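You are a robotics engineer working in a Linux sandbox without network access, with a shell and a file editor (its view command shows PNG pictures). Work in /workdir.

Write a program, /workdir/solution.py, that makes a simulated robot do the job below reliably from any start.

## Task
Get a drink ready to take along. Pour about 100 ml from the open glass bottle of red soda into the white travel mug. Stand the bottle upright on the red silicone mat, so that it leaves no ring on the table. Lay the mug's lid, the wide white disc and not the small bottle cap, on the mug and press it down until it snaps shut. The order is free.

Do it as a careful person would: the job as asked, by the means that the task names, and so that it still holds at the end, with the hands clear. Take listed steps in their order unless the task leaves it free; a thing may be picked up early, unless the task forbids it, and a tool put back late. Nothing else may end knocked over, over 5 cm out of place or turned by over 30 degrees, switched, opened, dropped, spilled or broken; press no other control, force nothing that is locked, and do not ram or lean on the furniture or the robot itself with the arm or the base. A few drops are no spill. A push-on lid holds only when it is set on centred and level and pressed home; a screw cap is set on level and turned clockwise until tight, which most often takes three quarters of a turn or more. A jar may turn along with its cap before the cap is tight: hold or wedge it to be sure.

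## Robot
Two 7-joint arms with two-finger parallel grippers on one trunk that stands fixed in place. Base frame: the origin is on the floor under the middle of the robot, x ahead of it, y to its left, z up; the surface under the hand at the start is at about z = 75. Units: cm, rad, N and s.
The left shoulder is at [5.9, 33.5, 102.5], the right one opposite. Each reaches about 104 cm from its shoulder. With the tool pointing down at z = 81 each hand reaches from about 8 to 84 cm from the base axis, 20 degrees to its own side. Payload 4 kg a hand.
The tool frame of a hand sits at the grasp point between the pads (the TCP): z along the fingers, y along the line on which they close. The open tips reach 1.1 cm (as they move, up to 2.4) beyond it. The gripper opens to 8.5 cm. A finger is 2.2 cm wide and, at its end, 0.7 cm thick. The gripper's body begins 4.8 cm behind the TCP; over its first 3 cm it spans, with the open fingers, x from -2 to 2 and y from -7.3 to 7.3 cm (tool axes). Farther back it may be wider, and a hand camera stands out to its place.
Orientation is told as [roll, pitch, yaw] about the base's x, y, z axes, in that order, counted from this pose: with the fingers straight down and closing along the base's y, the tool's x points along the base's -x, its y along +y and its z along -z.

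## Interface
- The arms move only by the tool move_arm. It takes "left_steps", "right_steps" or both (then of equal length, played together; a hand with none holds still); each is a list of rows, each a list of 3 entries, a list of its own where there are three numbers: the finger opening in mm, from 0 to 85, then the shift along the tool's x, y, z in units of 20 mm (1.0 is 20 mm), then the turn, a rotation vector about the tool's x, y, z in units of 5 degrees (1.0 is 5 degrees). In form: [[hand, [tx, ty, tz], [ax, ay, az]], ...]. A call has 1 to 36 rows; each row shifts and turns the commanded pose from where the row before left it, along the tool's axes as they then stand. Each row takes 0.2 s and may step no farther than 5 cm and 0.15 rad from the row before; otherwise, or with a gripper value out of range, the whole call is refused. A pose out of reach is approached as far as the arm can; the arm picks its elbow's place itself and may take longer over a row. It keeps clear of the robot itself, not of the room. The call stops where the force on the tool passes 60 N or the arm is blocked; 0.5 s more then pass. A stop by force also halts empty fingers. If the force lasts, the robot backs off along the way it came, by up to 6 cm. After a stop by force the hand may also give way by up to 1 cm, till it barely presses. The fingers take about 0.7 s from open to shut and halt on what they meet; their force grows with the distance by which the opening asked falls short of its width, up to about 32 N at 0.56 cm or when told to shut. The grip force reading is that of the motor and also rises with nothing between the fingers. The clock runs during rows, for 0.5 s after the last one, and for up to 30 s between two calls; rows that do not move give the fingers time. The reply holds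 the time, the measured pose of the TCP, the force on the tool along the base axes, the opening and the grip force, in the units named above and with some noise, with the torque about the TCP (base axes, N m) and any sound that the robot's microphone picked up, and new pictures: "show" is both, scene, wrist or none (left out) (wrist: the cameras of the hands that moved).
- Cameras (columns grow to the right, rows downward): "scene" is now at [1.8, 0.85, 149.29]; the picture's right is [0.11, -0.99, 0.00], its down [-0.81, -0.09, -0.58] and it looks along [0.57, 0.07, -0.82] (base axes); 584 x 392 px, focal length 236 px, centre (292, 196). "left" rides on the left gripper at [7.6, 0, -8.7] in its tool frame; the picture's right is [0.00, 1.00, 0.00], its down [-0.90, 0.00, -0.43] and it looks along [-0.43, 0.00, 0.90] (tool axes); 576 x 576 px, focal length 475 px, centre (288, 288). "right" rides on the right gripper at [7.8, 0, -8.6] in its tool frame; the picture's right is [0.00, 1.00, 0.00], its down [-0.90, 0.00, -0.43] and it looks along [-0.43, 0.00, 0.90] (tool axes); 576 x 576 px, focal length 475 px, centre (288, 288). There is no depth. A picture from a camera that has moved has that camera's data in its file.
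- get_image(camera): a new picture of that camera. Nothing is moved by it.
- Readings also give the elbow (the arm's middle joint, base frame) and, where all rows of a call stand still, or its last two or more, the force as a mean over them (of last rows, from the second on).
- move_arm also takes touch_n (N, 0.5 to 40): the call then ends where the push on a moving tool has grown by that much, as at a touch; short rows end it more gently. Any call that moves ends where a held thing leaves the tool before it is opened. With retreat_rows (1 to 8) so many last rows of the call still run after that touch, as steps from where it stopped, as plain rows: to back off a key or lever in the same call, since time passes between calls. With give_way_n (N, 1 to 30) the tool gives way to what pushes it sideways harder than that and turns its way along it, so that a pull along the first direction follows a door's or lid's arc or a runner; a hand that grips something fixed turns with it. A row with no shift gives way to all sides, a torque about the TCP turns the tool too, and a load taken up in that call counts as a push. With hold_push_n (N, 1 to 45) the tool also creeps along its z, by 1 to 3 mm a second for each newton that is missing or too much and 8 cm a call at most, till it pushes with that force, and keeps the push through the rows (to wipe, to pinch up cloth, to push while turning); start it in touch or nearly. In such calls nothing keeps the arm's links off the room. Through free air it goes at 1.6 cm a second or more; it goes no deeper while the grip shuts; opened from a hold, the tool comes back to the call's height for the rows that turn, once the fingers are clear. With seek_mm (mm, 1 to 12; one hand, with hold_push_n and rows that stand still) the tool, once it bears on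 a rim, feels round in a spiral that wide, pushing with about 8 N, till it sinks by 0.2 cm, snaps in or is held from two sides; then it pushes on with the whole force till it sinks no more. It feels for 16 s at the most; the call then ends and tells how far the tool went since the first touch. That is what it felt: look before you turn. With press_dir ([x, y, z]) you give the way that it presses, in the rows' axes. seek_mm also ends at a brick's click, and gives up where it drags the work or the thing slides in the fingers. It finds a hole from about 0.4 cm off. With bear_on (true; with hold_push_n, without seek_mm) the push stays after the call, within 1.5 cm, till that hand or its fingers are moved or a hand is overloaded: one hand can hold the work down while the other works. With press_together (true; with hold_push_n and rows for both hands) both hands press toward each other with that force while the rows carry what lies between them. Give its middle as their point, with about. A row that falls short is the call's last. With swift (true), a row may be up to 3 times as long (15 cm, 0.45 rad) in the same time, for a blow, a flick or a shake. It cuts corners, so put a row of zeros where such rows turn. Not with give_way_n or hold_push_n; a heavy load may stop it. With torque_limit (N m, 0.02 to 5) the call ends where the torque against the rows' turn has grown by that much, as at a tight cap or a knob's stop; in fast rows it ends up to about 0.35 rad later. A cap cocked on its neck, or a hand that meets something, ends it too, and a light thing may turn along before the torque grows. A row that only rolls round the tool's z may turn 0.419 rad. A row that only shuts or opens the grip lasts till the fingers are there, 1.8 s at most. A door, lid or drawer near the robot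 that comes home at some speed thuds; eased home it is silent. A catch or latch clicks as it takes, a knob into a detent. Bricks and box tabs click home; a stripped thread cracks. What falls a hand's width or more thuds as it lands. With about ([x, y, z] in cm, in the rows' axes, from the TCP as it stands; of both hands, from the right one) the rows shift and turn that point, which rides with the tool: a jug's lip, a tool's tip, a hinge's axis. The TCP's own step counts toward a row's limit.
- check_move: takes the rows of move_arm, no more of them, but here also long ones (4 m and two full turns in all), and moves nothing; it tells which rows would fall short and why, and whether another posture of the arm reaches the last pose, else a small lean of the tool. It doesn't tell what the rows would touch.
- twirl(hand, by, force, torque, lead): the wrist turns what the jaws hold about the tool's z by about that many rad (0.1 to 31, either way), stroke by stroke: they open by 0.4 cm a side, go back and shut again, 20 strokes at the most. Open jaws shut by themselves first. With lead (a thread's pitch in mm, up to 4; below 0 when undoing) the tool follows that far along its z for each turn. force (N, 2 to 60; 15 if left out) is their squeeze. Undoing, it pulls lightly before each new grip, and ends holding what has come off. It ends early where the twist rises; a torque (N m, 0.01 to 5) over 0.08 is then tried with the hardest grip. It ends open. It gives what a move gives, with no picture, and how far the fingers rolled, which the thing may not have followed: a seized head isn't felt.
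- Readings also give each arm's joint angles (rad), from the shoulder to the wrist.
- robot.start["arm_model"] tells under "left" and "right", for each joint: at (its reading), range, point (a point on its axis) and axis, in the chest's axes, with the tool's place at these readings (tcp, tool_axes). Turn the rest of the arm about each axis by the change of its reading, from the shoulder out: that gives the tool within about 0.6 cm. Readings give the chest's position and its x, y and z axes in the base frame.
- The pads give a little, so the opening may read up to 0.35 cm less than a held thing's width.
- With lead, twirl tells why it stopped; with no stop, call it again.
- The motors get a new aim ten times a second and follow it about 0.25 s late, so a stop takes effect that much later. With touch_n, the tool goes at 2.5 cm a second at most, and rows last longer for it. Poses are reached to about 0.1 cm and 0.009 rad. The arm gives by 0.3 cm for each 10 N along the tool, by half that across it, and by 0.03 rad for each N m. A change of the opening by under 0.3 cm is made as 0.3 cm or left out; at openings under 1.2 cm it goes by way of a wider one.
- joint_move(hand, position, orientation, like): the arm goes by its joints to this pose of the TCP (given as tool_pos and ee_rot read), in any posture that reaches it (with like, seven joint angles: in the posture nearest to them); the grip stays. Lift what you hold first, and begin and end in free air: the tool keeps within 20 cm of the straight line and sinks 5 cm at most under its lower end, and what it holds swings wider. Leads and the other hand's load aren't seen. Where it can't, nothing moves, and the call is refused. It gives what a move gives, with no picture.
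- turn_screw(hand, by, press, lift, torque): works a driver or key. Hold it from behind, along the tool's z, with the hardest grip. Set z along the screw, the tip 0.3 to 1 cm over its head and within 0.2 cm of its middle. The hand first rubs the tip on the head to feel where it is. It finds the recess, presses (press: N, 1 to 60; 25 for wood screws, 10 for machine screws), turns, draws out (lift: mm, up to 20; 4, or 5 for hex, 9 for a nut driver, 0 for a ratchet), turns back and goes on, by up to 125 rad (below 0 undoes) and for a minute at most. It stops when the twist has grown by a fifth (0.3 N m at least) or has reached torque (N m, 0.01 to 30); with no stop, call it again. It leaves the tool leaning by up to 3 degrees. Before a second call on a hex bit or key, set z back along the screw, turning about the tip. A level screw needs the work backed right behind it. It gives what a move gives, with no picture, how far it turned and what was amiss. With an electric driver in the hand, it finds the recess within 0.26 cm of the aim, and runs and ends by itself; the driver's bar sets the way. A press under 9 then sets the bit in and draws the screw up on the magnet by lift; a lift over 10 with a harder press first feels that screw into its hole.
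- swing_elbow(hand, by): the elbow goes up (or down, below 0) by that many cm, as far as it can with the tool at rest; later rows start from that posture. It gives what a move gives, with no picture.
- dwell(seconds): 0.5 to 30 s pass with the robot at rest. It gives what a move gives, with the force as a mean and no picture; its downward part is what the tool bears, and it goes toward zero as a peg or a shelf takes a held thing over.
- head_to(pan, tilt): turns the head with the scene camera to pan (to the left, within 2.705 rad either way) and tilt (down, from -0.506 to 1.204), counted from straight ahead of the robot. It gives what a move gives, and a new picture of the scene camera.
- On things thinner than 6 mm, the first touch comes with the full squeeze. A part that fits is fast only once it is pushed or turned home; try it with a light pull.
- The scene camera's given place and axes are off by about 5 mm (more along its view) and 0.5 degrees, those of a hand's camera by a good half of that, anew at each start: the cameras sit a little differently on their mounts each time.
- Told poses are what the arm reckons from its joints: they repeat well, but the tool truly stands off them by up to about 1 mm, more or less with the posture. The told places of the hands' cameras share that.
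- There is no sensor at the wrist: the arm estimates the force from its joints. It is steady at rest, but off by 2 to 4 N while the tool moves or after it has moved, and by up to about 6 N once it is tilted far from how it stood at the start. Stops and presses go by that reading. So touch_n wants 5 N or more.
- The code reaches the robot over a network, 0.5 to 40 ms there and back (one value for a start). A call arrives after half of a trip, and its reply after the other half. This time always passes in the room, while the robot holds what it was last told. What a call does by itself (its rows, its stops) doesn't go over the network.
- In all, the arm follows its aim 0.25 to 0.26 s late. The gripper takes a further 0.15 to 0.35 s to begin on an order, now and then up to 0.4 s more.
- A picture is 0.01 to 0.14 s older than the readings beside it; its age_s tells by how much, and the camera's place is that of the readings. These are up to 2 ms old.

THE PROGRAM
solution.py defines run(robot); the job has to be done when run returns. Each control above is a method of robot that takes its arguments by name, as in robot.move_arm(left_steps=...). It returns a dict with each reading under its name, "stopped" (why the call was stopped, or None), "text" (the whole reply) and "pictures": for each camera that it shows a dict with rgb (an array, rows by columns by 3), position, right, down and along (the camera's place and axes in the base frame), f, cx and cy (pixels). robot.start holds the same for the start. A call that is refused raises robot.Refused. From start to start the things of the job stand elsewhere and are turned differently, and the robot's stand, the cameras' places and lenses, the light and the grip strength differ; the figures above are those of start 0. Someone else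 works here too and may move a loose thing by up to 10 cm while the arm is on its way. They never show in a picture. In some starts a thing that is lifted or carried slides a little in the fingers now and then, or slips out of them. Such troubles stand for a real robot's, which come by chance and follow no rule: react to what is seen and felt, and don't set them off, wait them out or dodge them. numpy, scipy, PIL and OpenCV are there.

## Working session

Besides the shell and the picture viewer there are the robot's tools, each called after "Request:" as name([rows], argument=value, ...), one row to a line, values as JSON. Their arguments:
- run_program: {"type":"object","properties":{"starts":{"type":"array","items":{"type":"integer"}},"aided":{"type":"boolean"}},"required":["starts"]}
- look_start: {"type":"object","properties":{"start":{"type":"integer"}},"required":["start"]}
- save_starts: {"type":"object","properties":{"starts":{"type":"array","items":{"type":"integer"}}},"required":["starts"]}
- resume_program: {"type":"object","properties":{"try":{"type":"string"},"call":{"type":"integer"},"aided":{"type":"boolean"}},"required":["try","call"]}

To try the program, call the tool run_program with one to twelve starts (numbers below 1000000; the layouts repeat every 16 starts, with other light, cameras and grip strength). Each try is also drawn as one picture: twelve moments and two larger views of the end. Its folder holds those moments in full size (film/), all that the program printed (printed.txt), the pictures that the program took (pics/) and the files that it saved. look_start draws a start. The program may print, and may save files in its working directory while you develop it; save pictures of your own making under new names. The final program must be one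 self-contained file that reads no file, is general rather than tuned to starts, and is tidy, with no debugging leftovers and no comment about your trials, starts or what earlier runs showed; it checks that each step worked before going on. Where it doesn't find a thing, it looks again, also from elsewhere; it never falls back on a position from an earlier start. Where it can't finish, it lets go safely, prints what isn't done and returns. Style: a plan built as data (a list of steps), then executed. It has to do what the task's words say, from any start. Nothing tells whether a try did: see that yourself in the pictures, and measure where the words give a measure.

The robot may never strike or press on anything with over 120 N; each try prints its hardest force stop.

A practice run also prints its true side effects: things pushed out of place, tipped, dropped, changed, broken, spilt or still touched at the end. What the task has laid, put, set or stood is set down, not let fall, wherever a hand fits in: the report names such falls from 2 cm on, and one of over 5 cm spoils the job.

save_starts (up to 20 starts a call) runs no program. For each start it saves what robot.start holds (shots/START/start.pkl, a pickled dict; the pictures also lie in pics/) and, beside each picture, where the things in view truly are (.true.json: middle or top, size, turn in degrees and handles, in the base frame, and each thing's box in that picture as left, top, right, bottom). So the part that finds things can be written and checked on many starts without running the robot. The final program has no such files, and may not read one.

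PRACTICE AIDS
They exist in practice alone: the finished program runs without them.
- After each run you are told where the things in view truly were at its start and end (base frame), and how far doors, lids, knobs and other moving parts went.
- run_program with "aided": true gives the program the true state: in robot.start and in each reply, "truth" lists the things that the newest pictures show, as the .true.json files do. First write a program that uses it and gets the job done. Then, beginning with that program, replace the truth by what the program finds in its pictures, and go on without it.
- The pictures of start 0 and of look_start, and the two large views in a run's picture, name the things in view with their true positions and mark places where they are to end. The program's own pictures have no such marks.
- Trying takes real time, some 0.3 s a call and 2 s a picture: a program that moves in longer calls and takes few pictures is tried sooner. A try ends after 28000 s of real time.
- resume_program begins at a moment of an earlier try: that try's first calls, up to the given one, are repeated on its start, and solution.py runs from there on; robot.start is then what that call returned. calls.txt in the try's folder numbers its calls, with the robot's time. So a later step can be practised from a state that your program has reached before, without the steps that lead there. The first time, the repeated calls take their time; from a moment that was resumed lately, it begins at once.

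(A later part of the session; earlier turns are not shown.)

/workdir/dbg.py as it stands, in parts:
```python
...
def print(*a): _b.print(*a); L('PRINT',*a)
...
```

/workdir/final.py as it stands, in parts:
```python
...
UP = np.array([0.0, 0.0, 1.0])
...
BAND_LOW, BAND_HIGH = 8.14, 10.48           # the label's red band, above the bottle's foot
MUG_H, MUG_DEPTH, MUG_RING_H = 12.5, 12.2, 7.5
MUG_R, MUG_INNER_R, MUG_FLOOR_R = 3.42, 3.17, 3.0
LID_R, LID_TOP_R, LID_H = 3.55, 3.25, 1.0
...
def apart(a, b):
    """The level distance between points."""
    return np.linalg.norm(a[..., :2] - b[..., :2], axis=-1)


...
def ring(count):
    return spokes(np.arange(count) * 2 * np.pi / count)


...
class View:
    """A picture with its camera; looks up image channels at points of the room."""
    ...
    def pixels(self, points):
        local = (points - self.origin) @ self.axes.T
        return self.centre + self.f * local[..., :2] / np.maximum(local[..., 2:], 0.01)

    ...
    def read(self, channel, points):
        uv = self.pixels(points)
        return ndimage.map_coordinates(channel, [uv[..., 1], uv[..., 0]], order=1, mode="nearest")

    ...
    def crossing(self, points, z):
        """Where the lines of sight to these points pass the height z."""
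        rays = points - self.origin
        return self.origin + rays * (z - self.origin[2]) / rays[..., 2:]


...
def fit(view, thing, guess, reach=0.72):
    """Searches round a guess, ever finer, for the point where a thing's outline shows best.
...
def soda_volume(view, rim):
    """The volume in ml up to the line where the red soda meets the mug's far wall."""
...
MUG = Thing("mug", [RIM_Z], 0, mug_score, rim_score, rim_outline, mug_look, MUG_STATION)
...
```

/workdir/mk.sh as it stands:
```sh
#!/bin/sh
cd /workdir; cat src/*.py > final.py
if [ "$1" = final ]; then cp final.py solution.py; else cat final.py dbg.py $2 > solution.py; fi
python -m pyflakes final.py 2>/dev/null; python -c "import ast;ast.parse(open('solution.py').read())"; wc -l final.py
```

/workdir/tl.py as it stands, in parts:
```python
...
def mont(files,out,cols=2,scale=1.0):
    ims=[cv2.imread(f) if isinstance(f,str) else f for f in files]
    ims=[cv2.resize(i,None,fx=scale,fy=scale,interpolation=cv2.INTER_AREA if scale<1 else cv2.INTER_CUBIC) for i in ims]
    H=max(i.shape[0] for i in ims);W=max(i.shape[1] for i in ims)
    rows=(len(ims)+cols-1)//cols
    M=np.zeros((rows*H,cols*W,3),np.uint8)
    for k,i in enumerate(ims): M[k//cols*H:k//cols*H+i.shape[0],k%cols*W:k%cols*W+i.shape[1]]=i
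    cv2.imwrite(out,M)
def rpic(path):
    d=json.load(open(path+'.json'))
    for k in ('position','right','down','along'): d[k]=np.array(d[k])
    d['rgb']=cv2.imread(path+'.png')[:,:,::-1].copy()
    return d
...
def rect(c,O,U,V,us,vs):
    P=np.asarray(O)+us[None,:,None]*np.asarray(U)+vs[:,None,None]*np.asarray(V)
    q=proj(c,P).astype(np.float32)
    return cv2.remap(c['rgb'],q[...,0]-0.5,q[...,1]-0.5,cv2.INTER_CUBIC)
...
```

```bash
cd /workdir && cat src/40_job.py; cat dbg.py; cat tl.py
```

```text
# ---------------------------------------------------------------- finding the things


def pour_heading(rim):
    """The way the bottle points in pouring; near the robot it swings so that its foot stays clear."""
    return -deg(40) * ramp(rim[0], 48, 32)


def bottle_look(foot):
    heading = bearing(SHOULDER, foot) + deg(20)

    def pose(pitch):
        camera_at = at_height(foot, TABLE_Z + BAND_MIDDLE) - 32 * pointing(heading, 0.65 * pitch + deg(3))
        return camera_pose(camera_at, tool_axes(heading, pitch, False))

    return pose(steepest((55, 45, 35), lambda pitch: [pose(pitch)]))


def mug_look(rim):
    heading = pour_heading(rim) + deg(70)
    return camera_pose(at_height(rim, RIM_Z + 25) - 10.5 * spokes(heading), tool_axes(heading, deg(44)))


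def lid_look(top):
    return camera_pose(at_height(top, RIM_Z + 25), tool_axes(bearing(SHOULDER, top), deg(90) - CAMERA_LEAN))


Thing = namedtuple("Thing", "name heights mark_h far_score close_score outline look station")
BOTTLE = Thing("bottle", [TABLE_Z], BAND_MIDDLE, bottle_score, bottle_score, band_outline,
               bottle_look, BOTTLE_STATION)
MUG = Thing("mug", [RIM_Z], 0, mug_score, rim_score, rim_outline, mug_look, MUG_STATION)
LID = Thing("lid", [TABLE_Z + LID_H, RIM_Z + LID_H], 0, lid_score, lid_score, lid_outline,
            lid_look, MUG_STATION)
WORK_MIDDLE, WORK_REACH = np.array([62.0, 0.0, 0.0]), (38, 44, 0)
HEAD_TURNS = [(0.0, 0.9), (-0.3, 0.75), (0.3, 1.05)]


class Job(Hands):
    """The robot with what it has learnt about the things, and what it has achieved."""

    def __init__(self, robot):
        super().__init__(robot)
        self.places = {}                    # by name: the bottle's foot, the rim's and the lid's centre
        self.achieved = set()
        self.put_down = None                # the step that puts down what a hand holds
        self.spot = None                    # the bottle's place on the mat
        self.neck_pitch = None              # the right hand's pitch on the bottle's neck
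        self.band_seen = None               # band_top at the moment of the left hand's grip
        self.grip_h = BODY_GRIP_H           # the left hand's height on the bottle
        self.empty_lightness = None         # floor_look of the empty mug
        self.lid_pitch = None               # the right hand's pitch on the lid
        self.lid_taken = None               # the pose in which the lid was gripped
        self.lid_bias = np.zeros(3)         # how far off centre the lid has come to lie so far

    def scene_views(self):
        for pan, tilt in HEAD_TURNS:
            yield View(self.call("head_to", pan=pan, tilt=tilt)["pictures"]["scene"])

    def hints(self, thing):
        """Where to look for a thing: where it was, where the head sees its like, then all over."""
        if thing.name in self.places:
            yield self.places[thing.name]
        self.park(thing.station)
        tried = []
        for view in self.scene_views():
            places = [at_height(WORK_MIDDLE, z) + grid(WORK_REACH, 0.4) for z in thing.heights]
            found = [peak for level in places for peak in peaks(lambda p: thing.far_score(view, p), level, 3)]
            for place, score in sorted(found, key=lambda peak: -peak[1]):
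                if score > 0.3 and all(np.linalg.norm(place - other) > 5 for other in tried):
                    tried.append(place)
                    yield place
        for z in thing.heights:
            yield from at_height(WORK_MIDDLE, z) + grid((10, 20, 0), 20) - [8, 8, 0]

    def find(self, thing):
        """Finds a thing with the right hand's camera, which ends up looking straight at it."""
        for place in self.hints(thing):
            for _ in range(3):
                look = thing.look(place)
                if np.linalg.norm(look.back(HAND_LENGTH).at - SHOULDER) > WRIST_REACH + 2:
                    break
                self.move("right", look, within=1.0)
                view = self.view("right")
                levels = sorted(thing.heights, key=lambda z: abs(z - place[2]))
                found = (locate(view, thing, at_height(place, z)) for z in levels)
                aimed, place = place, next((p for p in found if p is not None), None)
                if place is None:
                    break
                if apart(place, aimed) < 3:
                    self.places[thing.name] = place
                    return place
        self.places.pop(thing.name, None)
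        raise Setback(f"the {thing.name} is nowhere to be seen")


# ---------------------------------------------------------------- steps: the bottle onto the mat

NECK_GRIP_H, NECK_WIDTH = 19.9, 2.75
BODY_GRIP_H, BODY_WIDTH = 8.5, 5.95
CARRY_Z = RIM_Z + 2.0                       # the height of a carried bottle's foot


def choose_spot(job):
    """Finds the mat and, on its middle line, a place for the bottle with room beside the mug."""
    job.park(LEFT_STATION)
    job.park(BOTTLE_STATION)
    places = at_height(WORK_MIDDLE, MAT_Z) + grid(WORK_REACH, 0.8)
    for view in job.scene_views():
        (centre, score), heading = max(
            ((peaks(lambda p: mat_score(view, p, heading), places, 1)[0], heading)
             for heading in deg(np.arange(-90, 90, 10))), key=lambda found: found[0][1])
        if score > 0.55:
            [(mug, _)] = peaks(lambda p: mug_score(view, p), at_height(WORK_MIDDLE, RIM_Z) + grid(WORK_REACH, 0.4), 1)
            spots = centre + np.arange(-6, 6)[:, None] * spokes(heading)
            job.spot = spots[(np.minimum(apart(spots, mug), 13) - 0.2 * apart(spots, centre)).argmax()]
            return
    raise Setback("the mat is nowhere to be seen")


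def neck_pose(foot, pitch):
    return Pose(foot + UP * NECK_GRIP_H, tool_axes(bearing(SHOULDER, foot) + deg(20), pitch, False))


def lifted(foot):
    """Where a bottle's foot is lifted to: above the mug's height, and a little nearer."""
    return at_height(foot, CARRY_Z) - 3 * spokes(bearing(SHOULDER, foot))


def take_neck(job):
    foot = at_height(job.find(BOTTLE), TABLE_Z)
    feet = [foot, lifted(foot), at_height(job.spot, CARRY_Z), job.spot]
    job.neck_pitch = steepest((70, 60, 50, 40, 35), lambda pitch: [neck_pose(f, pitch) for f in feet])
    grip = neck_pose(foot, job.neck_pitch)
    job.move("right", grip.back(6), grip, within=0.25, step=2.5)
    job.take("right", NECK_WIDTH)
    job.put_down = stand_by_neck
    job.move("right", grip.moved(UP * 7), neck_pose(lifted(foot), job.neck_pitch), within=1.5, step=2.5)


def stand_by_neck(job):
    down = neck_pose(job.spot, job.neck_pitch)
    carry_z = CARRY_Z + NECK_GRIP_H
    if apart(job.pose("right").at, down.at) > 2:
        job.move("right", job.pose("right").raised_to(carry_z), down.raised_to(carry_z), within=1.5, step=3.5)
    job.move("right", down.moved(UP * 3.2), step=2.5)
    job.lower("right", down.at[2] - 1.5, down.at[2] + 2.6)
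    job.grip("right", OPEN)
    job.places["bottle"] = job.spot
    job.park(MUG_STATION)


def body_pose(foot, grip_h=BODY_GRIP_H):
    return Pose(foot + UP * grip_h, tool_axes(deg(-75), 0))


def check_bottle(job):
    """Looks from the left hand whether the bottle stands on the mat, and exactly where."""
    job.achieved.discard(ON_MAT)
    for back, rise in ((14, 5), (20, 12)):
        job.move("left", body_pose(job.places["bottle"]).back(back).moved(UP * rise))
        view = job.view("left")
        foot = locate(view, BOTTLE, at_height(job.places["bottle"], MAT_Z))
        if foot is not None:
            job.places["bottle"] = at_height(foot, MAT_Z)
            if stands_on_mat(view, foot):
                job.achieved.add(ON_MAT)
                return
    raise Setback("the bottle is not seen standing on the mat")


# ---------------------------------------------------------------- steps: pouring

TARGET_ML, SHORTFALL_ML = 100.0, 4.0
FIRST_TILT, LAST_TILT = deg(58), deg(105)
TILT_PER_ML = deg(1 / 26)                   # a little less than the bottle needs where it flows fastest


def read_mug(job):
    """One look into the mug: the soda's volume in ml, or None while foam covers it."""
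    view = job.view("right")
    rim = fit(view, MUG, job.places["mug"])
    if rim is None:
        raise Setback("the mug is no longer where it was")
    job.places["mug"] = rim
    purity, lightness = floor_look(view, rim)
    if purity > 0.3:
        return soda_volume(view, rim)
    job.empty_lightness = job.empty_lightness or lightness
    return 0.0 if lightness < 1.3 * job.empty_lightness else None


def settled_volume(job):
    """Waits until the flow has stopped and the foam has gone, and reads the volume."""
    for wait in (2.5, 6, 3, 3, 3, 4, 6, 10):
        job.call("dwell", seconds=wait)
        volume = read_mug(job)
        if volume is not None:
            return volume
    raise Setback("the level in the mug cannot be read")


def watch_mug(job):
    if np.abs(job.pose("right").axes - BOTTLE_STATION.pose.axes).max() < 0.05:
        job.park(MUG_STATION)
    job.move("right", mug_look(job.find(MUG)))
    settled_volume(job)


def take_body(job):
    check_bottle(job)
    job.spot = job.places["bottle"]
    grip = body_pose(job.spot)
    job.move("left", grip.back(7), grip, within=0.25, step=2.5)
    job.take("left", BODY_WIDTH)
    job.put_down, job.grip_h = stand_by_body, BODY_GRIP_H
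    job.achieved.discard(ON_MAT)
    job.band_seen = band_top(job.view("left"), job.pose("left"))
    job.move("left", body_pose(at_height(job.spot, CARRY_Z)), step=2.5)


def check_grip(job):
    """Sees how far the bottle has slid along in the left hand."""
    if not job.holds("left"):
        raise Setback("the bottle has left the hand")
    band = band_top(job.view("left"), job.pose("left"))
    if band is None or job.band_seen is None or abs(band - job.band_seen) > 2.5:
        raise Setback("the bottle has slid too far in the hand")
    job.grip_h = BODY_GRIP_H + job.band_seen - band


def pour_pose(job, tilt):
    """The left hand's pose that holds the tilted bottle's lip just over the mug's mouth."""
    rim = job.places["mug"]
    heading = pour_heading(rim)
    along, under = pointing(heading, tilt - np.pi / 2), pointing(heading, tilt)
    lip = at_height(rim, RIM_Z + 2.2) - 0.8 * spokes(heading)
    axes = np.column_stack([along, under, np.cross(along, under)]) * [1, -1, -1]
    return Pose(lip - MOUTH_R * under - (BOTTLE_H - job.grip_h) * along, axes).raised_to(TABLE_Z + 14.5)


def beside_mug(job):
    """The bottle upright at carrying height, next to the mug."""
    return Pose(at_height(pour_pose(job, FIRST_TILT).at, CARRY_Z + BODY_GRIP_H), pour_pose(job, 0).axes)


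def pour(job):
    """Tilts the bottle step by step; at each tilt the flow stops by itself and the level is read."""
    read_mug(job)
    job.move("left", beside_mug(job), step=3.5)
    check_grip(job)
    tilt, volume = FIRST_TILT, settled_volume(job)
    held = pour_pose(job, tilt)
    job.move("left", held, within=0.25, turn=0.09)
    while volume < TARGET_ML - SHORTFALL_ML:
        tilt += np.clip((TARGET_ML - volume) * TILT_PER_ML, deg(0.35), deg(3))
        if tilt > LAST_TILT:
            raise Setback(f"the bottle runs dry with {volume:.0f} ml in the mug")
        check_grip(job)
        before, held = held, pour_pose(job, tilt)
        job.follow("left", [before, held], step=0.3, turn=deg(0.35))
        volume = settled_volume(job)
    job.achieved.add(POURED)
    print(f"The mug holds {volume:.0f} ml.")


def stand_by_body(job):
    down = body_pose(job.spot)
    if job.pose("left").axes[2, 0] < 0.95:
        job.move("left", pour_pose(job, FIRST_TILT), beside_mug(job), turn=0.1)
    if apart(job.pose("left").at, down.at) > 2:
        job.move("left", down.raised_to(CARRY_Z + BODY_GRIP_H), step=3.5)
    job.move("left", body_pose(job.spot, job.grip_h + 2.8), step=2.5)
    job.lower("left", down.at[2] - 2.0, job.spot[2] + job.grip_h + 2.2)
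    job.grip("left", OPEN)
    job.places["bottle"] = job.spot
    job.move("left", job.pose("left").back(8), step=2.5)


def park_left(job):
    job.park(LEFT_STATION)


# ---------------------------------------------------------------- steps: the lid

LID_WIDTH, LID_CENTRED = 7.0, 0.16
FINGER_HALF_WIDTH, OPEN_TIP, SHUT_TIP = 1.1, 1.1, 2.4
PRESS_N = 38


def lowest_tip(axes, tip):
    """From the TCP to the lowest place of the finger tips, which reach so far beyond it."""
    return tip * axes[:, 2] - FINGER_HALF_WIDTH * axes[:, 0] * (axes[2, 0] > 0.05)


def lid_grip(job, top, pitch, leeway):
    """The pose that grips a lid with its top face here, clear of the mug and the bottle."""
    obstacles = [(job.places["bottle"], BOTTLE_R, MAT_Z + BOTTLE_H)]
    if top[2] < RIM_Z:
        obstacles.append((job.places["mug"], MUG_R, RIM_Z))
    axes = clear_pose(top, pitch, obstacles, leeway).axes
    tip = lowest_tip(axes, OPEN_TIP)
    return Pose(top - UP * (LID_H - 0.45) - tip * [0.5, 0.5, 1], axes)


def over_mug(job, pitch):
    """The pose that sets a lid on the mug, and one above from which the rim shows past the lid."""
    rim = at_height(job.places["mug"], RIM_Z)
    down = lid_grip(job, rim + UP * LID_H, pitch, deg(50))
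    sight = down.axes @ [-np.sin(deg(8.5)), 0, np.cos(deg(8.5))]
    camera_h = 9.0 + (down.axes @ CAMERA_AT)[2]
    return down, camera_pose(rim + sight * camera_h / sight[2], down.axes)


def take_lid(job):
    top = job.find(LID)
    on_mug = top[2] > RIM_Z - 2
    if not on_mug:
        job.find(MUG)
        job.lid_bias = np.zeros(3)
    job.lid_pitch = steepest((90, 80, 70, 60, 50), lambda pitch: over_mug(job, pitch))
    top_z, leeway = (RIM_Z + LID_H, deg(50)) if on_mug else (TABLE_Z + LID_H, deg(130))
    grip = lid_grip(job, at_height(top, top_z), job.lid_pitch, leeway)
    if not on_mug:
        job.move("right", grip.raised_to(CLEAR_Z - 2), within=1.0)
    job.move("right", grip.moved(UP * 4.5))
    top = fit(job.view("right"), LID, at_height(top, top_z), reach=1.44)
    if top is None:
        raise Setback("the lid is no longer where it was")
    grip = grip.moved(at_height(top - job.places["lid"], 0))
    if not on_mug:
        job.move("right", grip.moved(UP * 1.2), within=0.15, step=2)
        job.lower("right", grip.at[2] - 1.2, grip.at[2] + 0.35)
        grip = job.pose("right").moved(UP * 0.45)
    job.move("right", grip, within=0.15, step=2)
    job.take("right", LID_WIDTH)
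    job.put_down, job.lid_taken = return_lid, job.pose("right")
    job.move("right", job.pose("right").raised_to(RIM_Z + 6), step=3)


def set_lid(job, down):
    job.move("right", down.moved(UP * 1.5), within=0.08, step=3)
    job.lower("right", down.at[2] - 1.8, down.at[2] + 1.0)
    job.grip("right", OPEN)


def return_lid(job):
    job.move("right", job.pose("right").raised_to(RIM_Z + 6), job.lid_taken.raised_to(RIM_Z + 6))
    set_lid(job, job.lid_taken)


def lay_lid(job):
    """Sees the lid and the rim in one picture, sets the one on the other and checks the result."""
    down, above = over_mug(job, job.lid_pitch)
    job.move("right", above, within=0.25)
    view, hand = job.view("right"), job.pose("right")
    rim = locate(view, MUG, at_height(job.places["mug"], RIM_Z))
    top = fit(view, LID, hand.at - UP * 0.2, reach=1.44)
    if not job.holds("right") or rim is None or top is None:
        raise Setback("the lid in the hand or the mug's rim is not seen")
    job.places["mug"] = rim
    job.places["lid"] = rim + UP * LID_H
    job.heard = ""
    set_lid(job, Pose(at_height(hand.at + rim - top - job.lid_bias, down.at[2]), down.axes))
    job.move("right", job.pose("right").moved(UP * 3), above, within=0.25, step=3)
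    top = fit(job.view("right"), LID, job.places["lid"], reach=1.44)
    if top is None:
        raise Setback("the lid is not seen on the mug")
    if apart(top, rim) > LID_CENTRED and "snap" not in job.heard:
        job.lid_bias += at_height(top - rim, 0) * 0.7
        raise Setback(f"the lid lies {apart(top, rim):.2f} cm off centre")


def press_lid(job):
    """Presses straight down on the lid's middle with shut fingers, and listens for the snap."""
    axes = job.pose("right").axes
    touch = Pose(at_height(job.places["lid"], RIM_Z + LID_H) - lowest_tip(axes, SHUT_TIP), axes)
    job.grip("right", SHUT)
    job.move("right", touch.moved(UP * 1.2), within=0.15, step=3)
    job.lower("right", touch.at[2] - 1.0, touch.at[2] + 0.6)
    job.play("right", [[SHUT, [0, 0, 0], [0, 0, 0]]] * 18, hold_push_n=PRESS_N, press_dir=(-axes[2]).tolist())
    job.move("right", touch.moved(UP * 4), step=2)
    job.grip("right", OPEN)
    if "snap" not in job.heard:
        raise Setback("the lid did not snap")
    job.achieved.add(CLOSED)


def park_right(job):
    job.park(MUG_STATION)


# ---------------------------------------------------------------- the plan

ON_MAT = "stand the bottle on the mat"
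POURED = "pour 100 ml into the mug"
CLOSED = "snap the lid onto the mug"
ATTEMPTS = 6

Step = namedtuple("Step", "goal action")
PLAN = [
    Step(ON_MAT, choose_spot),
    Step(ON_MAT, take_neck),
    Step(ON_MAT, stand_by_neck),
    Step(ON_MAT, check_bottle),
    Step(POURED, watch_mug),
    Step(POURED, take_body),
    Step(POURED, pour),
    Step(POURED, stand_by_body),
    Step(POURED, check_bottle),
    Step(POURED, park_left),
    Step(CLOSED, take_lid),
    Step(CLOSED, lay_lid),
    Step(CLOSED, press_lid),
    Step(CLOSED, park_right),
]


def let_go(job):
    """Puts down what a hand holds, and draws both hands clear."""
    job.call("dwell", seconds=1.0)
    if job.holds("left") or job.holds("right"):
        put_down = job.put_down
        put_down(job)
        if put_down is stand_by_body:
            check_bottle(job)
    for hand in ("right", "left"):
        if job.opening[hand] != OPEN:
            job.grip(hand, OPEN)
    job.withdraw("right")
    job.park(LEFT_STATION)


def open_goals(job):
    return [goal for goal in dict.fromkeys(step.goal for step in PLAN) if goal not in job.achieved]


def run(robot):
    """Runs the steps of the first open goal; after a setback, lets go and takes stock again."""
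    job, attempts = Job(robot), Counter()
    while open_goals(job) and attempts[open_goals(job)[0]] < ATTEMPTS:
        goal = open_goals(job)[0]
        attempts[goal] += 1
        try:
            for step in PLAN:
                if step.goal == goal:
                    step.action(job)
        except Setback as setback:
            print(f"Setback in {step.action.__name__}: {setback}.")
            for _ in range(3):
                try:
                    let_go(job)
                    break
                except Setback as hindrance:
                    print(f"Setback in letting go: {hindrance}.")
            else:
                break
    print("Not done: " + "; ".join(open_goals(job)) + "." if open_goals(job) else "The drink is ready.")


# ======== development shim
import builtins as _b, time as _t
_log=open('log.txt','w'); np.set_printoptions(precision=2,suppress=True)
def L(*a): _b.print(*a,file=_log,flush=True)
def print(*a): _b.print(*a); L('PRINT',*a)
_T={}; _n=[0]
_call=Hands.call
def call(self,control,**k):
    _n[0]+=1
    r=_call(self,control,**k)
    for t in r.get('truth') or []: _T[t['name']]=t
    h='left' if 'left_steps' in k or k.get('hand')=='left' else 'right'
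    if control in('move_arm','joint_move'):
        s=self.state
        L(_n[0],'t%.1f'%s['clock'],control[:5],h[0],len(k.get(h+'_steps',[])),s[h+'_tool_pos'],'w',s[h+'_width'],'F',s[h+'_force'],'q',np.array(s[h+'_joint angles']),{a:b for a,b in k.items() if a in('touch_n','hold_push_n')} or '',(r['stopped'] or '')[:90],[l for l in r['text'].split('\n') if l.startswith('heard')] or '')
    else: L(_n[0],control,k,[l for l in r['text'].split('\n') if l.startswith('heard')] or '')
    return r
Hands.call=call
def _wrap(name,show=None):
    f=globals()[name]
    def g(*a,**k):
        r=f(*a,**k); L('   ',name,*(show(*a) if show else ()),'->',np.array(r) if r is not None else None); return r
    globals()[name]=g
_N={'bottle':'cranberry soda bottle','mug':'white travel mug','lid':'mug lid'}
_wrap('fit',lambda v,t,g,*a:(t.name,g,'truth',_T.get(_N[t.name],{}).get('centre')))
for _f in ('stands_on_mat','band_top','floor_look','soda_volume'): _wrap(_f)
_pp=pour_pose
def pour_pose(job,tilt):
    L('    tilt %.2f (now %.2f) grip_h %.2f'%(np.degrees(tilt),np.degrees(np.arccos(job.pose('left').axes[2,0])),job.grip_h)); return _pp(job,tilt)
def _step(s):
    def act(job): L('==',s.action.__name__); s.action(job)
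    act.__name__=s.action.__name__
    return Step(s.goal,act)
PLAN=[_step(s) for s in PLAN]
import pickle, json, glob, numpy as np, cv2
def load(s): return pickle.load(open(f'/workdir/shots/{s}/start.pkl','rb'))
def truth(s):
    T={}
    for c in ('scene','left','right'):
        for t in json.load(open(f'/workdir/shots/{s}/pics/000_{c}.true.json'))['things']:
            T.setdefault(t['name'],t)
    return T
def mont(files,out,cols=2,scale=1.0):
    ims=[cv2.imread(f) if isinstance(f,str) else f for f in files]
    ims=[cv2.resize(i,None,fx=scale,fy=scale,interpolation=cv2.INTER_AREA if scale<1 else cv2.INTER_CUBIC) for i in ims]
    H=max(i.shape[0] for i in ims);W=max(i.shape[1] for i in ims)
    rows=(len(ims)+cols-1)//cols
    M=np.zeros((rows*H,cols*W,3),np.uint8)
    for k,i in enumerate(ims): M[k//cols*H:k//cols*H+i.shape[0],k%cols*W:k%cols*W+i.shape[1]]=i
    cv2.imwrite(out,M)
def rpic(path):
    d=json.load(open(path+'.json'))
    for k in ('position','right','down','along'): d[k]=np.array(d[k])
    d['rgb']=cv2.imread(path+'.png')[:,:,::-1].copy()
    return d
def proj(c,P):
    d=np.asarray(P,float)-c['position']; z=d@c['along']
    return np.stack([c['cx']+c['f']*(d@c['right'])/z,c['cy']+c['f']*(d@c['down'])/z],-1)
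def rect(c,O,U,V,us,vs):
    P=np.asarray(O)+us[None,:,None]*np.asarray(U)+vs[:,None,None]*np.asarray(V)
    q=proj(c,P).astype(np.float32)
    return cv2.remap(c['rgb'],q[...,0]-0.5,q[...,1]-0.5,cv2.INTER_CUBIC)
def allshots():
    out=[]
    for f in sorted(glob.glob('/workdir/runs/006_*/shots.pkl'),key=lambda s:int(s.split('start')[1].split('/')[0])):
        S=pickle.load(open(f,'rb')); T=S[-1][3]
        m=np.array(T['silicone iron rest']['centre'][:2])
        tr={'bottle':np.array(T['cranberry soda bottle']['centre'][:2]),'mug':np.array(T['white travel mug']['centre'][:2]),'mat':m,'lid':m+[-8,-25]}
        for tag,k,p,_,last in S: out.append((int(f.split('start')[1].split('/')[0]),tag,k,p,tr))
    return out
```

```bash
cd /workdir && cat x1.py; cat t4.py; cat t5.py; ls runs; ls runs/009_start1 runs/009_start1/pics; cat runs/009_start1/log.txt | cut -c1-200 | head -80; cat shots/1/pics/000_scene.true.json | head -150
```

```text
def run(robot):
    job=Job(robot); job.park(LEFT_STATION); job.park(MUG_STATION)
    rim=job.find(MUG)
    h=deg(30)
    for Lat,H in ((0,20),(0,14),(3,14),(5.5,14),(7,18),(10,25)):
        cam=at_height(rim,RIM_Z+H)-Lat*spokes(h)
        el=np.arctan2(H,Lat)
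        job.move('right',camera_pose(cam,tool_axes(h,min(el-CAMERA_LEAN,deg(64)))),within=0.2)
        v=job.view('right'); fit(v,MUG,rim)
    top=job.find(LID)
    for H in (24,18,13,9,5):
        job.move('right',Pose(at_height(top,76+H),tool_axes(deg(-20),deg(90))),within=0.2); fit(job.view('right'),LID,top)
from tl import *
import time,glob
exec(open('final.py').read())
np.set_printoptions(precision=2,suppress=True)
A=[a for a in allshots() if a[1]=='survey' and a[2]=='scene']
for s,tag,k,p,tr in A:
    view=View(p); t=time.time()
    places = at_height(WORK_MIDDLE, MAT_Z) + grid(WORK_REACH, 0.8)
    (centre, score), heading = max(((peaks(lambda p: mat_score(view, p, heading), places, 1)[0], heading) for heading in deg(np.arange(-90, 90, 10))), key=lambda found: found[0][1])
    print(s,centre[:2]-tr['mat'],round(score,2),np.degrees(heading),round(time.time()-t,1))
for f in sorted(glob.glob('runs/005_start1/pics/*right.png')):
    v=View(rpic(f[:-4])); rim=fit(v,MUG,np.array([54,-7.2,87.5]))
    print(f[-13:],rim,np.array(floor_look(v,rim)),round(soda_volume(v,rim),1))
for s in (0,2,3,4,5,6):
    F=sorted(glob.glob(f'runs/004_start{s}/pics/*left.png'))[1:]
    m=np.array(truth(s)['silicone iron rest']['centre']); foot=np.r_[m[:2]-[2,0],75.4]
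    o=[]
    for f in F[:2]:
        v=View(rpic(f[:-4])); q=locate(v,BOTTLE,foot); o+=[None if q is None else (q-foot,bool(stands_on_mat(v,q)))]
    for f in F[2:]:
        v=View(rpic(f[:-4])); ax=np.column_stack([-0.903*v.axes[1]-0.43*v.axes[2],v.axes[0],-0.43*v.axes[1]+0.903*v.axes[2]])
        o+=[round(float(band_top(v,Pose(v.origin-ax@CAMERA_AT,ax))),2)]
    print(s,o)
from tl import *
import time,glob
exec(open('final.py').read())
np.set_printoptions(precision=2,suppress=True,linewidth=200)
A=[a for a in allshots() if a[1]=='survey' and a[2]=='scene']
for s in range(16):
    T=truth(s); m=np.array(T['silicone iron rest']['centre'][:2])
    A.append((s,'start','scene',load(s)['pictures']['scene'],{'mat':m}))
print([ (s,*[round(float(np.median(View(p).read(View(p).purity,np.r_[tr['mat'],75.4]+o+grid((8,2,0),1)))),2) for o in ([0,0,0],[0,13,0])]) for s,_,_,p,tr in A])
print([ (s,*[round(float(np.median(View(p).read(View(p).purity,np.r_[tr['mat'],75.4]+o+grid((2,2,0),1)))),2) for o in ([0,0,0],[0,-12,0])]) for s,tag,_,p,tr in allshots() if tag=='lid'])
ims=[]
for n in ('146','159'):
    p=rpic(f'runs/005_start1/pics/{n}_right'); v=View(p); rim=fit(v,MUG,np.array([54,-7.2,87.5]))
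    d=np.arange(7,13,0.02); far=-v.facing(rim,deg(np.linspace(-90,90,300)))
    P=rim+far*inner_radius(d)[:,None,None]-UP*d[:,None,None]
    q=v.pixels(P).astype(np.float32); im=cv2.remap(p['rgb'],q[...,0],q[...,1],cv2.INTER_LINEAR)[:,:,::-1].copy()
    for k in range(7,13): cv2.putText(im,str(k),(0,(k-7)*50+4),0,0.4,(255,255,255)); im[(k-7)*50,15:25]=255
    ims.append(im)
mont(ims,'/tmp/a.png',2,2.5)
002_start1
003_start1
004_start0
004_start2
004_start3
004_start4
004_start5
004_start6
005_start1
006_start10
006_start11
006_start12
006_start13
006_start14
006_start15
006_start16
006_start20
006_start22
006_start7
006_start8
006_start9
007_start1
008_start1
009_start1
runs/009_start1:
calls.txt
film
film.png
log.txt
pics
printed.txt
solution.py

runs/009_start1/pics:
000_left.json
000_left.png
000_right.json
000_right.png
000_scene.json
000_scene.png
005_scene.json
005_scene.png
007_right.json
007_right.png
010_right.json
010_right.png
012_right.json
012_right.png
014_right.json
014_right.png
016_right.json
016_right.png
018_right.json
018_right.png
021_right.json
021_right.png
024_scene.json
024_scene.png
027_right.json
027_right.png
029_right.json
029_right.png
032_right.json
032_right.png
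034_right.json
034_right.png
036_right.json
036_right.png
038_right.json
038_right.png
1 t11.3 joint l 0 [41.98, 46.02, 108.05] w 8.5 F [-3.2, -4.5, -0.3] q [-1.15  0.75 -0.13  1.76  2.13 -1.86 -0.57]   
2 t17.7 joint r 0 [33.0, -37.98, 115.99] w 8.5 F [-0.5, -1.0, 1.3] q [-0.09 -0.1   0.09  1.58  0.01  1.65  0.53]   
3 head_to {'pan': 0.0, 'tilt': 0.9} 
4 t22.8 move_ r 13 [51.85, -16.71, 100.94] w 8.5 F [-3.4, -1.0, -0.2] q [-0.21  0.35 -0.11  1.9  -0.98  0.95  1.96]   
5 get_image {'camera': 'right'} 
    fit mug [53.6 -7.2 87.5] truth [54.0, -7.2, 81.3] -> [53.66 -7.31 87.72]
6 t25.8 move_ r 9 [51.05, -8.84, 96.39] w 8.5 F [-2.0, -1.1, 1.2] q [ 0.89  0.31  0.53  1.92 -0.4   0.53  0.4 ]   
7 get_image {'camera': 'right'} 
    fit mug [53.66 -7.31 87.72] truth [54.0, -7.2, 81.3] -> [53.8  -7.02 87.8 ]
8 t27.1 move_ r 3 [50.9, -8.86, 90.38] w 8.5 F [-1.1, -0.6, 0.7] q [ 0.74  0.4   0.35  2.01 -0.56  0.34  0.57]   
9 get_image {'camera': 'right'} 
    fit mug [53.66 -7.31 87.72] truth [54.0, -7.2, 81.3] -> [53.83 -7.04 87.76]
10 t28.5 move_ r 3 [50.32, -9.27, 89.9] w 8.5 F [-0.3, 0.4, 0.8] q [ 0.21  0.41 -0.33  2.22 -0.69 -0.15  0.77]   
11 get_image {'camera': 'right'} 
    fit mug [53.66 -7.31 87.72] truth [54.0, -7.2, 81.3] -> [53.76 -7.07 87.73]
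12 t29.6 move_ r 2 [49.8, -9.47, 89.96] w 8.5 F [-0.6, 0.0, 1.5] q [ 0.02  0.5  -0.58  2.39 -0.38 -0.55  0.51]   
13 get_image {'camera': 'right'} 
    fit mug [53.66 -7.31 87.72] truth [54.0, -7.2, 81.3] -> [53.72 -7.11 87.7 ]
14 t30.6 move_ r 2 [48.48, -10.38, 93.98] w 8.5 F [-1.1, -0.3, -0.3] q [-0.04  0.34 -0.6   2.39 -0.39 -0.39  0.49]   
15 get_image {'camera': 'right'} 
    fit mug [53.66 -7.31 87.72] truth [54.0, -7.2, 81.3] -> [53.72 -7.1  87.73]
16 t32.3 move_ r 3 [46.08, -11.65, 101.01] w 8.5 F [-0.6, 0.6, 1.8] q [-0.52  0.08 -1.    2.32 -0.18 -0.04  0.26]   
17 get_image {'camera': 'right'} 
    fit mug [53.66 -7.31 87.72] truth [54.0, -7.2, 81.3] -> [53.74 -7.08 87.7 ]
18 t38.0 joint r 0 [33.01, -38.04, 116.05] w 8.5 F [-1.1, 1.4, -1.2] q [-0.16 -0.1   0.02  1.58  0.    1.65  0.54]   
19 head_to {'pan': 0.0, 'tilt': 0.9} 
20 t44.7 move_ r 15 [39.69, 2.09, 101.31] w 8.5 F [-2.6, -1.9, 0.5] q [ 0.39  0.21 -0.48  1.86  0.18  0.65 -0.15]   
21 get_image {'camera': 'right'} 
    fit lid [53.6  0.4 76. ] truth [42.0, 5.0, 75.5] -> None
    fit lid [41.8  4.8 76. ] truth [42.0, 5.0, 75.5] -> [42.    5.21 77.13]
22 t48.6 move_ r 14 [42.06, 5.15, 100.15] w 8.5 F [-0.6, 0.6, 0.2] q [ 0.71  0.56 -0.19  1.25  0.11  1.34 -1.25]   
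23 get_image {'camera': 'right'} 
    fit lid [42.    5.21 77.13] truth [42.0, 5.0, 75.5] -> [42.75  5.05 77.57]
24 t50.0 move_ r 3 [41.97, 5.21, 93.92] w 8.5 F [-1.5, -0.1, 0.9] q [ 0.71  0.61 -0.18  1.37  0.11  1.17 -1.25]   
25 get_image {'camera': 'right'} 
    fit lid [42.    5.21 77.13] truth [42.0, 5.0, 75.5] -> [42.67  5.16 76.98]
26 t51.1 move_ r 2 [42.07, 5.29, 88.99] w 8.5 F [-1.0, -0.7, 0.6] q [ 0.71  0.66 -0.17  1.45  0.12  1.03 -1.25]   
27 get_image {'camera': 'right'} 
    fit lid [42.    5.21 77.13] truth [42.0, 5.0, 75.5] -> [42.69  5.16 76.92]
28 t52.1 move_ r 2 [41.97, 5.17, 84.98] w 8.5 F [-1.9, 0.0, 0.9] q [ 0.72  0.71 -0.16  1.5   0.13  0.94 -1.27]   
29 get_image {'camera': 'right'} 
    fit lid [42.    5.21 77.13] truth [42.0, 5.0, 75.5] -> [42.17  5.2  75.99]
30 t53.2 move_ r 2 [41.99, 5.2, 81.03] w 8.5 F [-0.8, -0.4, 1.1] q [ 0.72  0.77 -0.15  1.53  0.14  0.85 -1.27]   
31 get_image {'camera': 'right'} 
    fit lid [42.    5.21 77.13] truth [42.0, 5.0, 75.5] -> [42.09  5.21 75.95]
{"time_s": 0.0, "things": [{"name": "cranberry soda bottle", "centre": [70.5, 4.9, 85.6], "size": [6.1, 6.1, 21.2], "yaw": 74.0, "tilt": 0, "foot_top_z": [75.0, 96.2], "box": [334, 154, 357, 210]}, {"name": "white travel mug", "centre": [54.0, -7.2, 81.3], "size": [7.0, 6.8, 12.5], "yaw": -165.0, "tilt": 0, "foot_top_z": [75.0, 87.5], "box": [362, 217, 396, 261]}, {"name": "silicone iron rest", "centre": [50.0, 30.0, 75.2], "size": [29.0, 13.5, 0.4], "yaw": 180.0, "tilt": 0, "foot_top_z": [75.0, 75.4], "box": [214, 197, 287, 280]}]}
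```

```bash
cd /workdir && cat > t6.py <<'EOF'
from tl import *
exec(open('final.py').read())
np.set_printoptions(precision=2,suppress=True,linewidth=200)
F=sorted(glob.glob('runs/009_start1/pics/*right.png'))[1:8]
V=[View(rpic(f[:-4])) for f in F]
R=[fit(v,MUG,np.array([53.75,-7.08,87.72])) for v in V]
D=np.arange(9.5,13,0.05); RR=np.arange(2.3,3.4,0.02)
tot=0; ims=[]
for v,rim in zip(V,R):
    out=ring(90); S=np.zeros((len(D),len(RR)))
    for i,d in enumerate(D):
        c=rim-UP*d
        P=c+out[None]*RR[:,None,None]
        seen=apart(v.crossing(c+out*3.15,rim[2]),rim)<3.05
        if seen.sum()<5: continue
        a=v.read(v.g,P+out*0.06); b=v.read(v.g,P-out*0.06)
        S[i]=np.abs(a-b)[:,seen].mean(axis=1)
    i,j=np.unravel_index(S.argmax(),S.shape); print(rim,D[i],RR[j],S.max())
    tot=tot+S/max(S.max(),1e-6); ims.append(cv2.resize(np.uint8(255*S/max(S.max(),1e-6)),None,fx=4,fy=4))
i,j=np.unravel_index(tot.argmax(),tot.shape); print('joint',D[i],RR[j],tot.max())
ims.append(cv2.resize(np.uint8(255*tot/tot.max()),None,fx=4,fy=4))
mont([cv2.cvtColor(i,cv2.COLOR_GRAY2BGR) for i in ims],'/tmp/a.png',4)
mont(F,'/tmp/b.png',4,0.7)
EOF
python t6.py
```

```text
[53.67 -7.32 87.74] 11.55000000000003 2.8600000000000003 0.04775693267583847
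[53.81 -7.02 87.8 ] 11.400000000000027 2.9200000000000004 0.15462984144687653
[53.82 -7.04 87.76] 11.800000000000033 2.9600000000000004 0.14714425802230835
[53.76 -7.07 87.72] 11.950000000000035 2.9800000000000004 0.1588560789823532
[53.7  -7.11 87.73] 11.850000000000033 2.9600000000000004 0.1302805095911026
[53.72 -7.1  87.74] 11.950000000000035 2.9800000000000004 0.12305863201618195
[53.74 -7.09 87.72] 12.050000000000036 3.0000000000000004 0.1140575259923935
joint 11.950000000000035 2.9800000000000004 6.916782472397447
```

View /tmp/a.png

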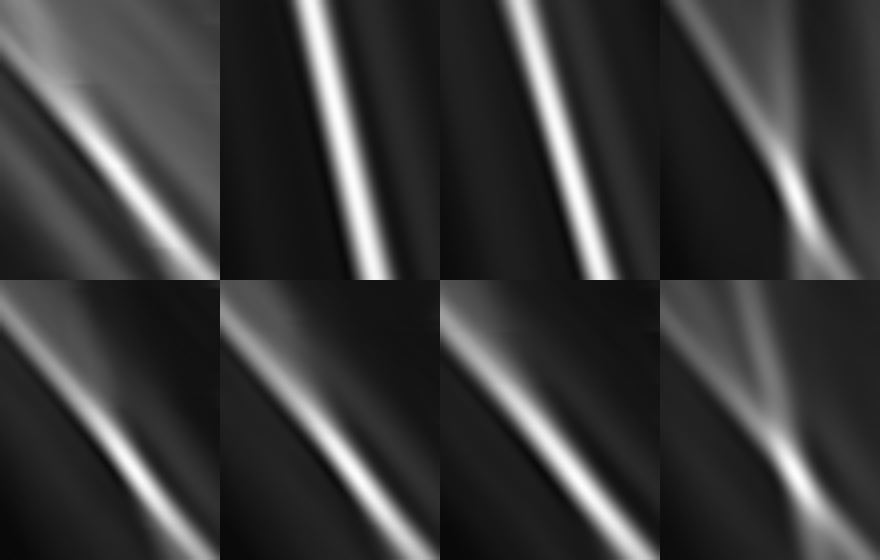

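View /tmp/b.png

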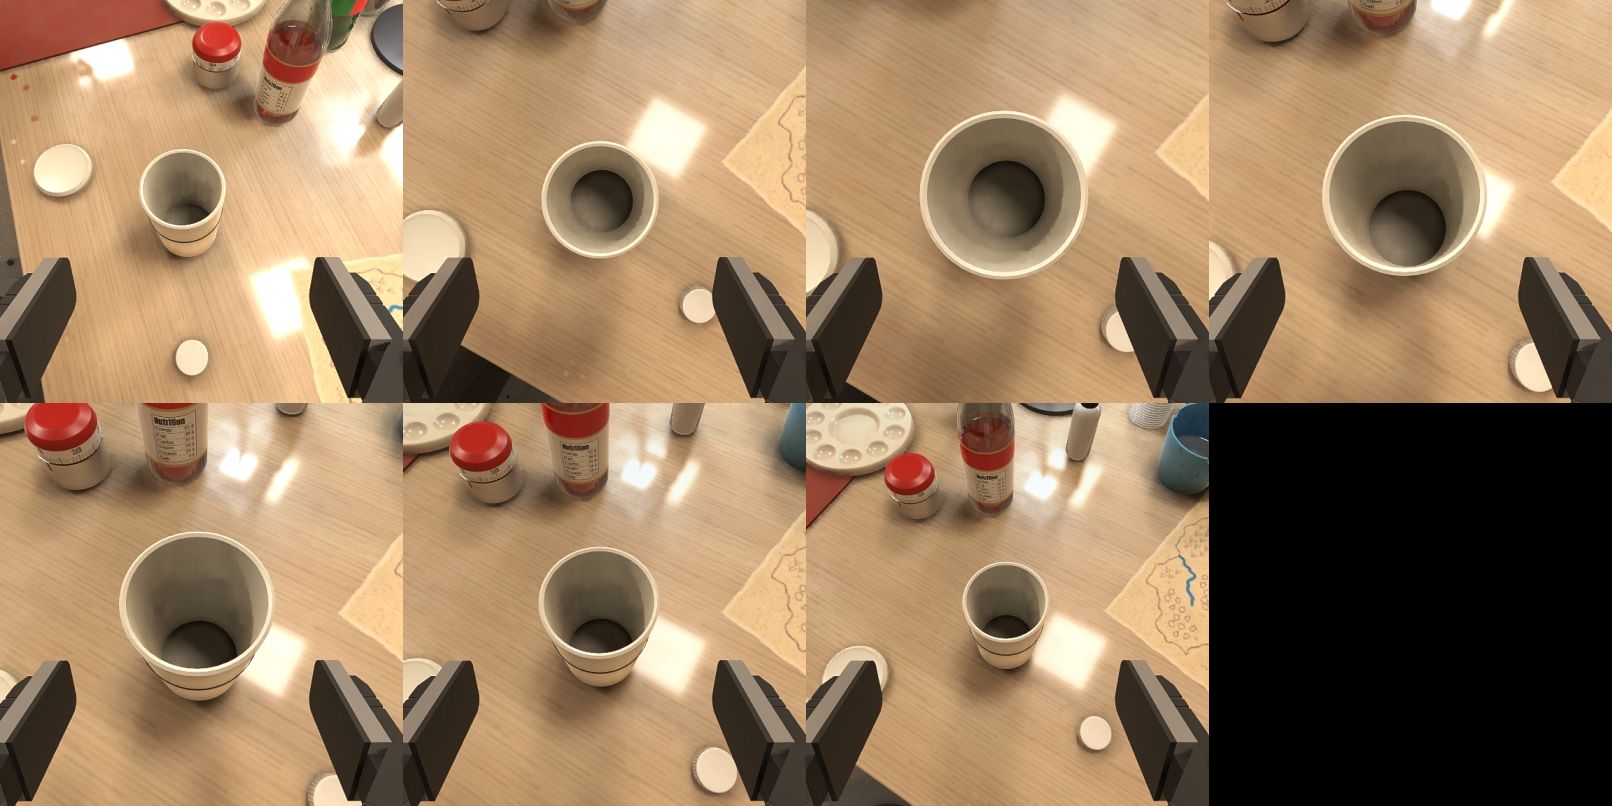

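```bash
cd /workdir && sed -i 's/MUG_H, MUG_DEPTH, MUG_RING_H = 12.5, 12.2, 7.5/MUG_H, MUG_DEPTH, MUG_RING_H = 12.5, 12.0, 7.5/; s/MUG_R, MUG_INNER_R, MUG_FLOOR_R = 3.42, 3.17, 3.0/MUG_R, MUG_INNER_R, MUG_FLOOR_R = 3.42, 3.17, 2.98/' src/10_head.py && ./mk.sh dbg && cat > t7.py <<'EOF'
from tl import *
exec(open('final.py').read())
np.set_printoptions(precision=2,suppress=True,linewidth=200)
F=sorted(glob.glob('runs/005_start1/pics/*right.png'))
print(len(F))
ims=[]
for f in F[-24:]:
    p=rpic(f[:-4]); v=View(p); rim=fit(v,MUG,np.array([54,-7.2,87.5]))
    if rim is None: continue
    u=v.pixels(rim).astype(int); im=p['rgb'][u[1]-80:u[1]+80,u[0]-80:u[0]+80,::-1].copy()
    im=cv2.resize(im,None,fx=1.6,fy=1.6,interpolation=cv2.INTER_CUBIC)
    cv2.putText(im,f[-13:-10]+' %.0f'%soda_volume(v,rim),(2,14),0,0.5,(0,0,0),2); ims.append(im)
print(v.origin-rim)
mont(ims,'/tmp/a.png',6)
EOF
python t7.py
```

```text
946 final.py
19
[-0.2  -7.37 24.86]
```

View /tmp/a.png

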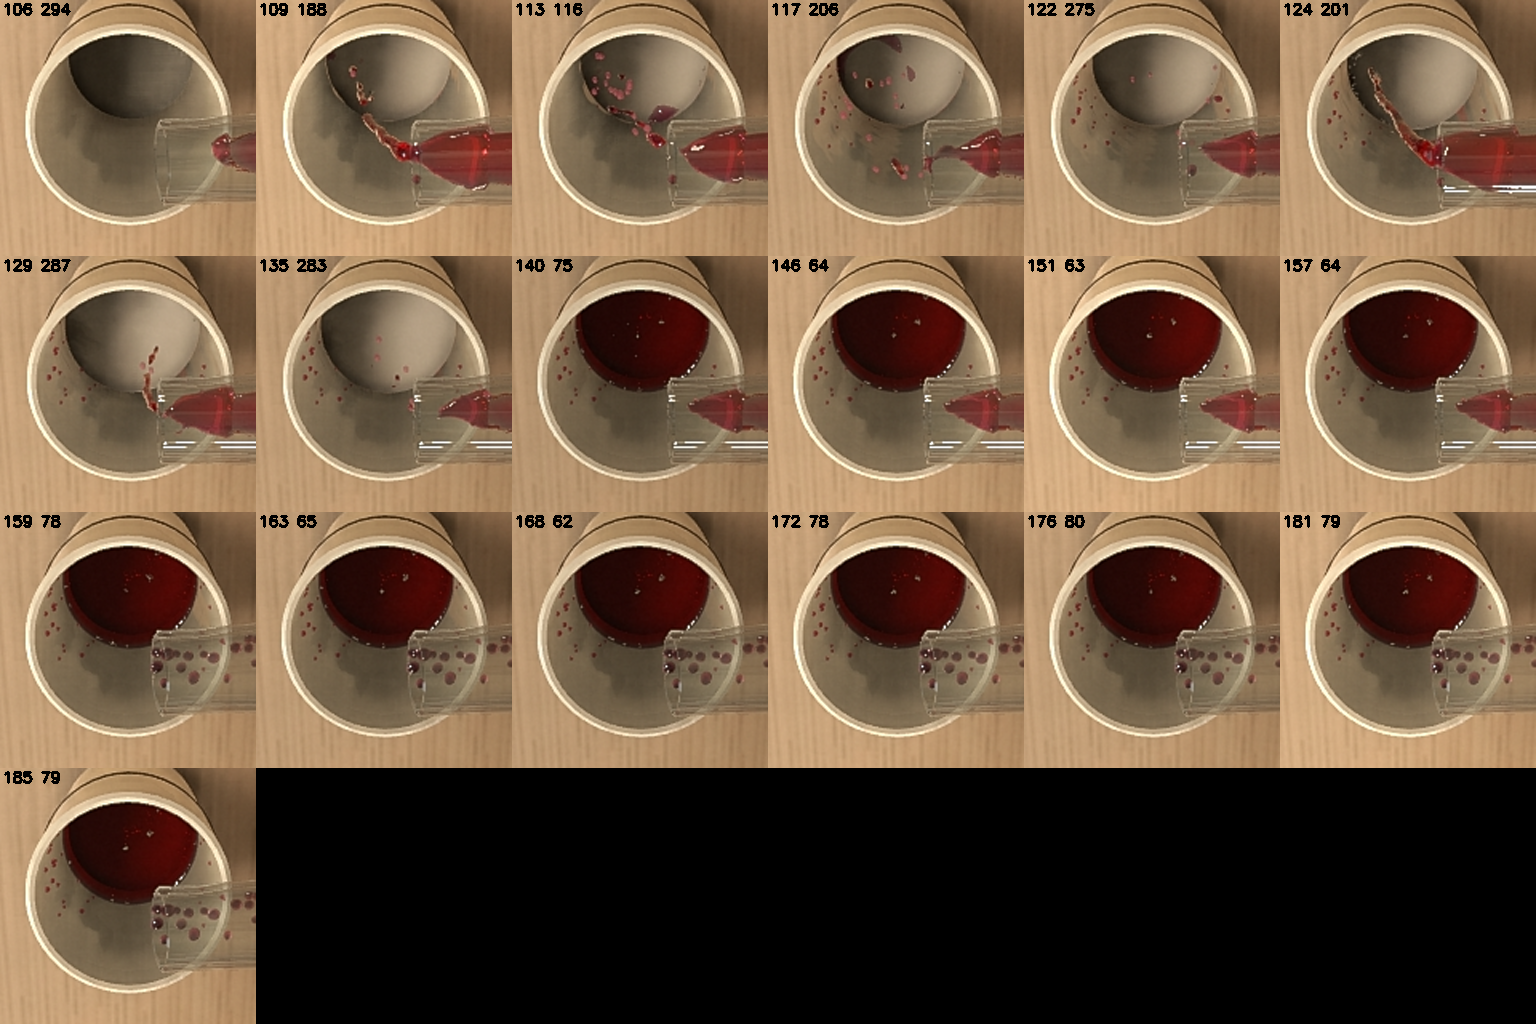

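```bash
cd /workdir && cat > t8.py <<'EOF'
from tl import *
exec(open('final.py').read())
F=sorted(glob.glob('runs/009_start1/pics/*right.png'))[8:]
ims=[]
for f in F:
    p=rpic(f[:-4]); v=View(p); c=np.array([42.1,5.2,76.0])
    us=np.arange(-4.5,4.5,0.025)
    ims.append(rect(p,c,[0,-1,0],[-1,0,0],us,us)[:,:,::-1].copy())
    cv2.putText(ims[-1],str(np.round(v.origin-c)),(2,14),0,0.5,(0,0,0),2)
for r in ('007','008'):
    print(sorted(glob.glob(f'runs/{r}_start1/pics/*right.png')))
F=sorted(glob.glob('runs/008_start1/pics/*right.png'))[-6:]
ims+=[cv2.resize(cv2.imread(f),(360,360),interpolation=cv2.INTER_AREA) for f in F]
mont(ims,'/tmp/a.png',4)
EOF
python t8.py
```

```text
['runs/007_start1/pics/156_right.png', 'runs/007_start1/pics/159_right.png', 'runs/007_start1/pics/163_right.png', 'runs/007_start1/pics/172_right.png', 'runs/007_start1/pics/179_right.png', 'runs/007_start1/pics/183_right.png', 'runs/007_start1/pics/192_right.png', 'runs/007_start1/pics/199_right.png', 'runs/007_start1/pics/203_right.png', 'runs/007_start1/pics/212_right.png', 'runs/007_start1/pics/219_right.png', 'runs/007_start1/pics/223_right.png', 'runs/007_start1/pics/232_right.png', 'runs/007_start1/pics/238_right.png', 'runs/007_start1/pics/243_right.png', 'runs/007_start1/pics/251_right.png', 'runs/007_start1/pics/258_right.png', 'runs/007_start1/pics/262_right.png', 'runs/007_start1/pics/271_right.png']
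['runs/008_start1/pics/157_right.png', 'runs/008_start1/pics/160_right.png', 'runs/008_start1/pics/164_right.png', 'runs/008_start1/pics/174_right.png', 'runs/008_start1/pics/180_right.png', 'runs/008_start1/pics/185_right.png', 'runs/008_start1/pics/194_right.png', 'runs/008_start1/pics/200_right.png', 'runs/008_start1/pics/205_right.png', 'runs/008_start1/pics/214_right.png', 'runs/008_start1/pics/220_right.png', 'runs/008_start1/pics/224_right.png', 'runs/008_start1/pics/233_right.png', 'runs/008_start1/pics/240_right.png', 'runs/008_start1/pics/244_right.png', 'runs/008_start1/pics/253_right.png', 'runs/008_start1/pics/259_right.png', 'runs/008_start1/pics/263_right.png', 'runs/008_start1/pics/272_right.png', 'runs/008_start1/pics/278_right.png', 'runs/008_start1/pics/283_right.png', 'runs/008_start1/pics/291_right.png']
```

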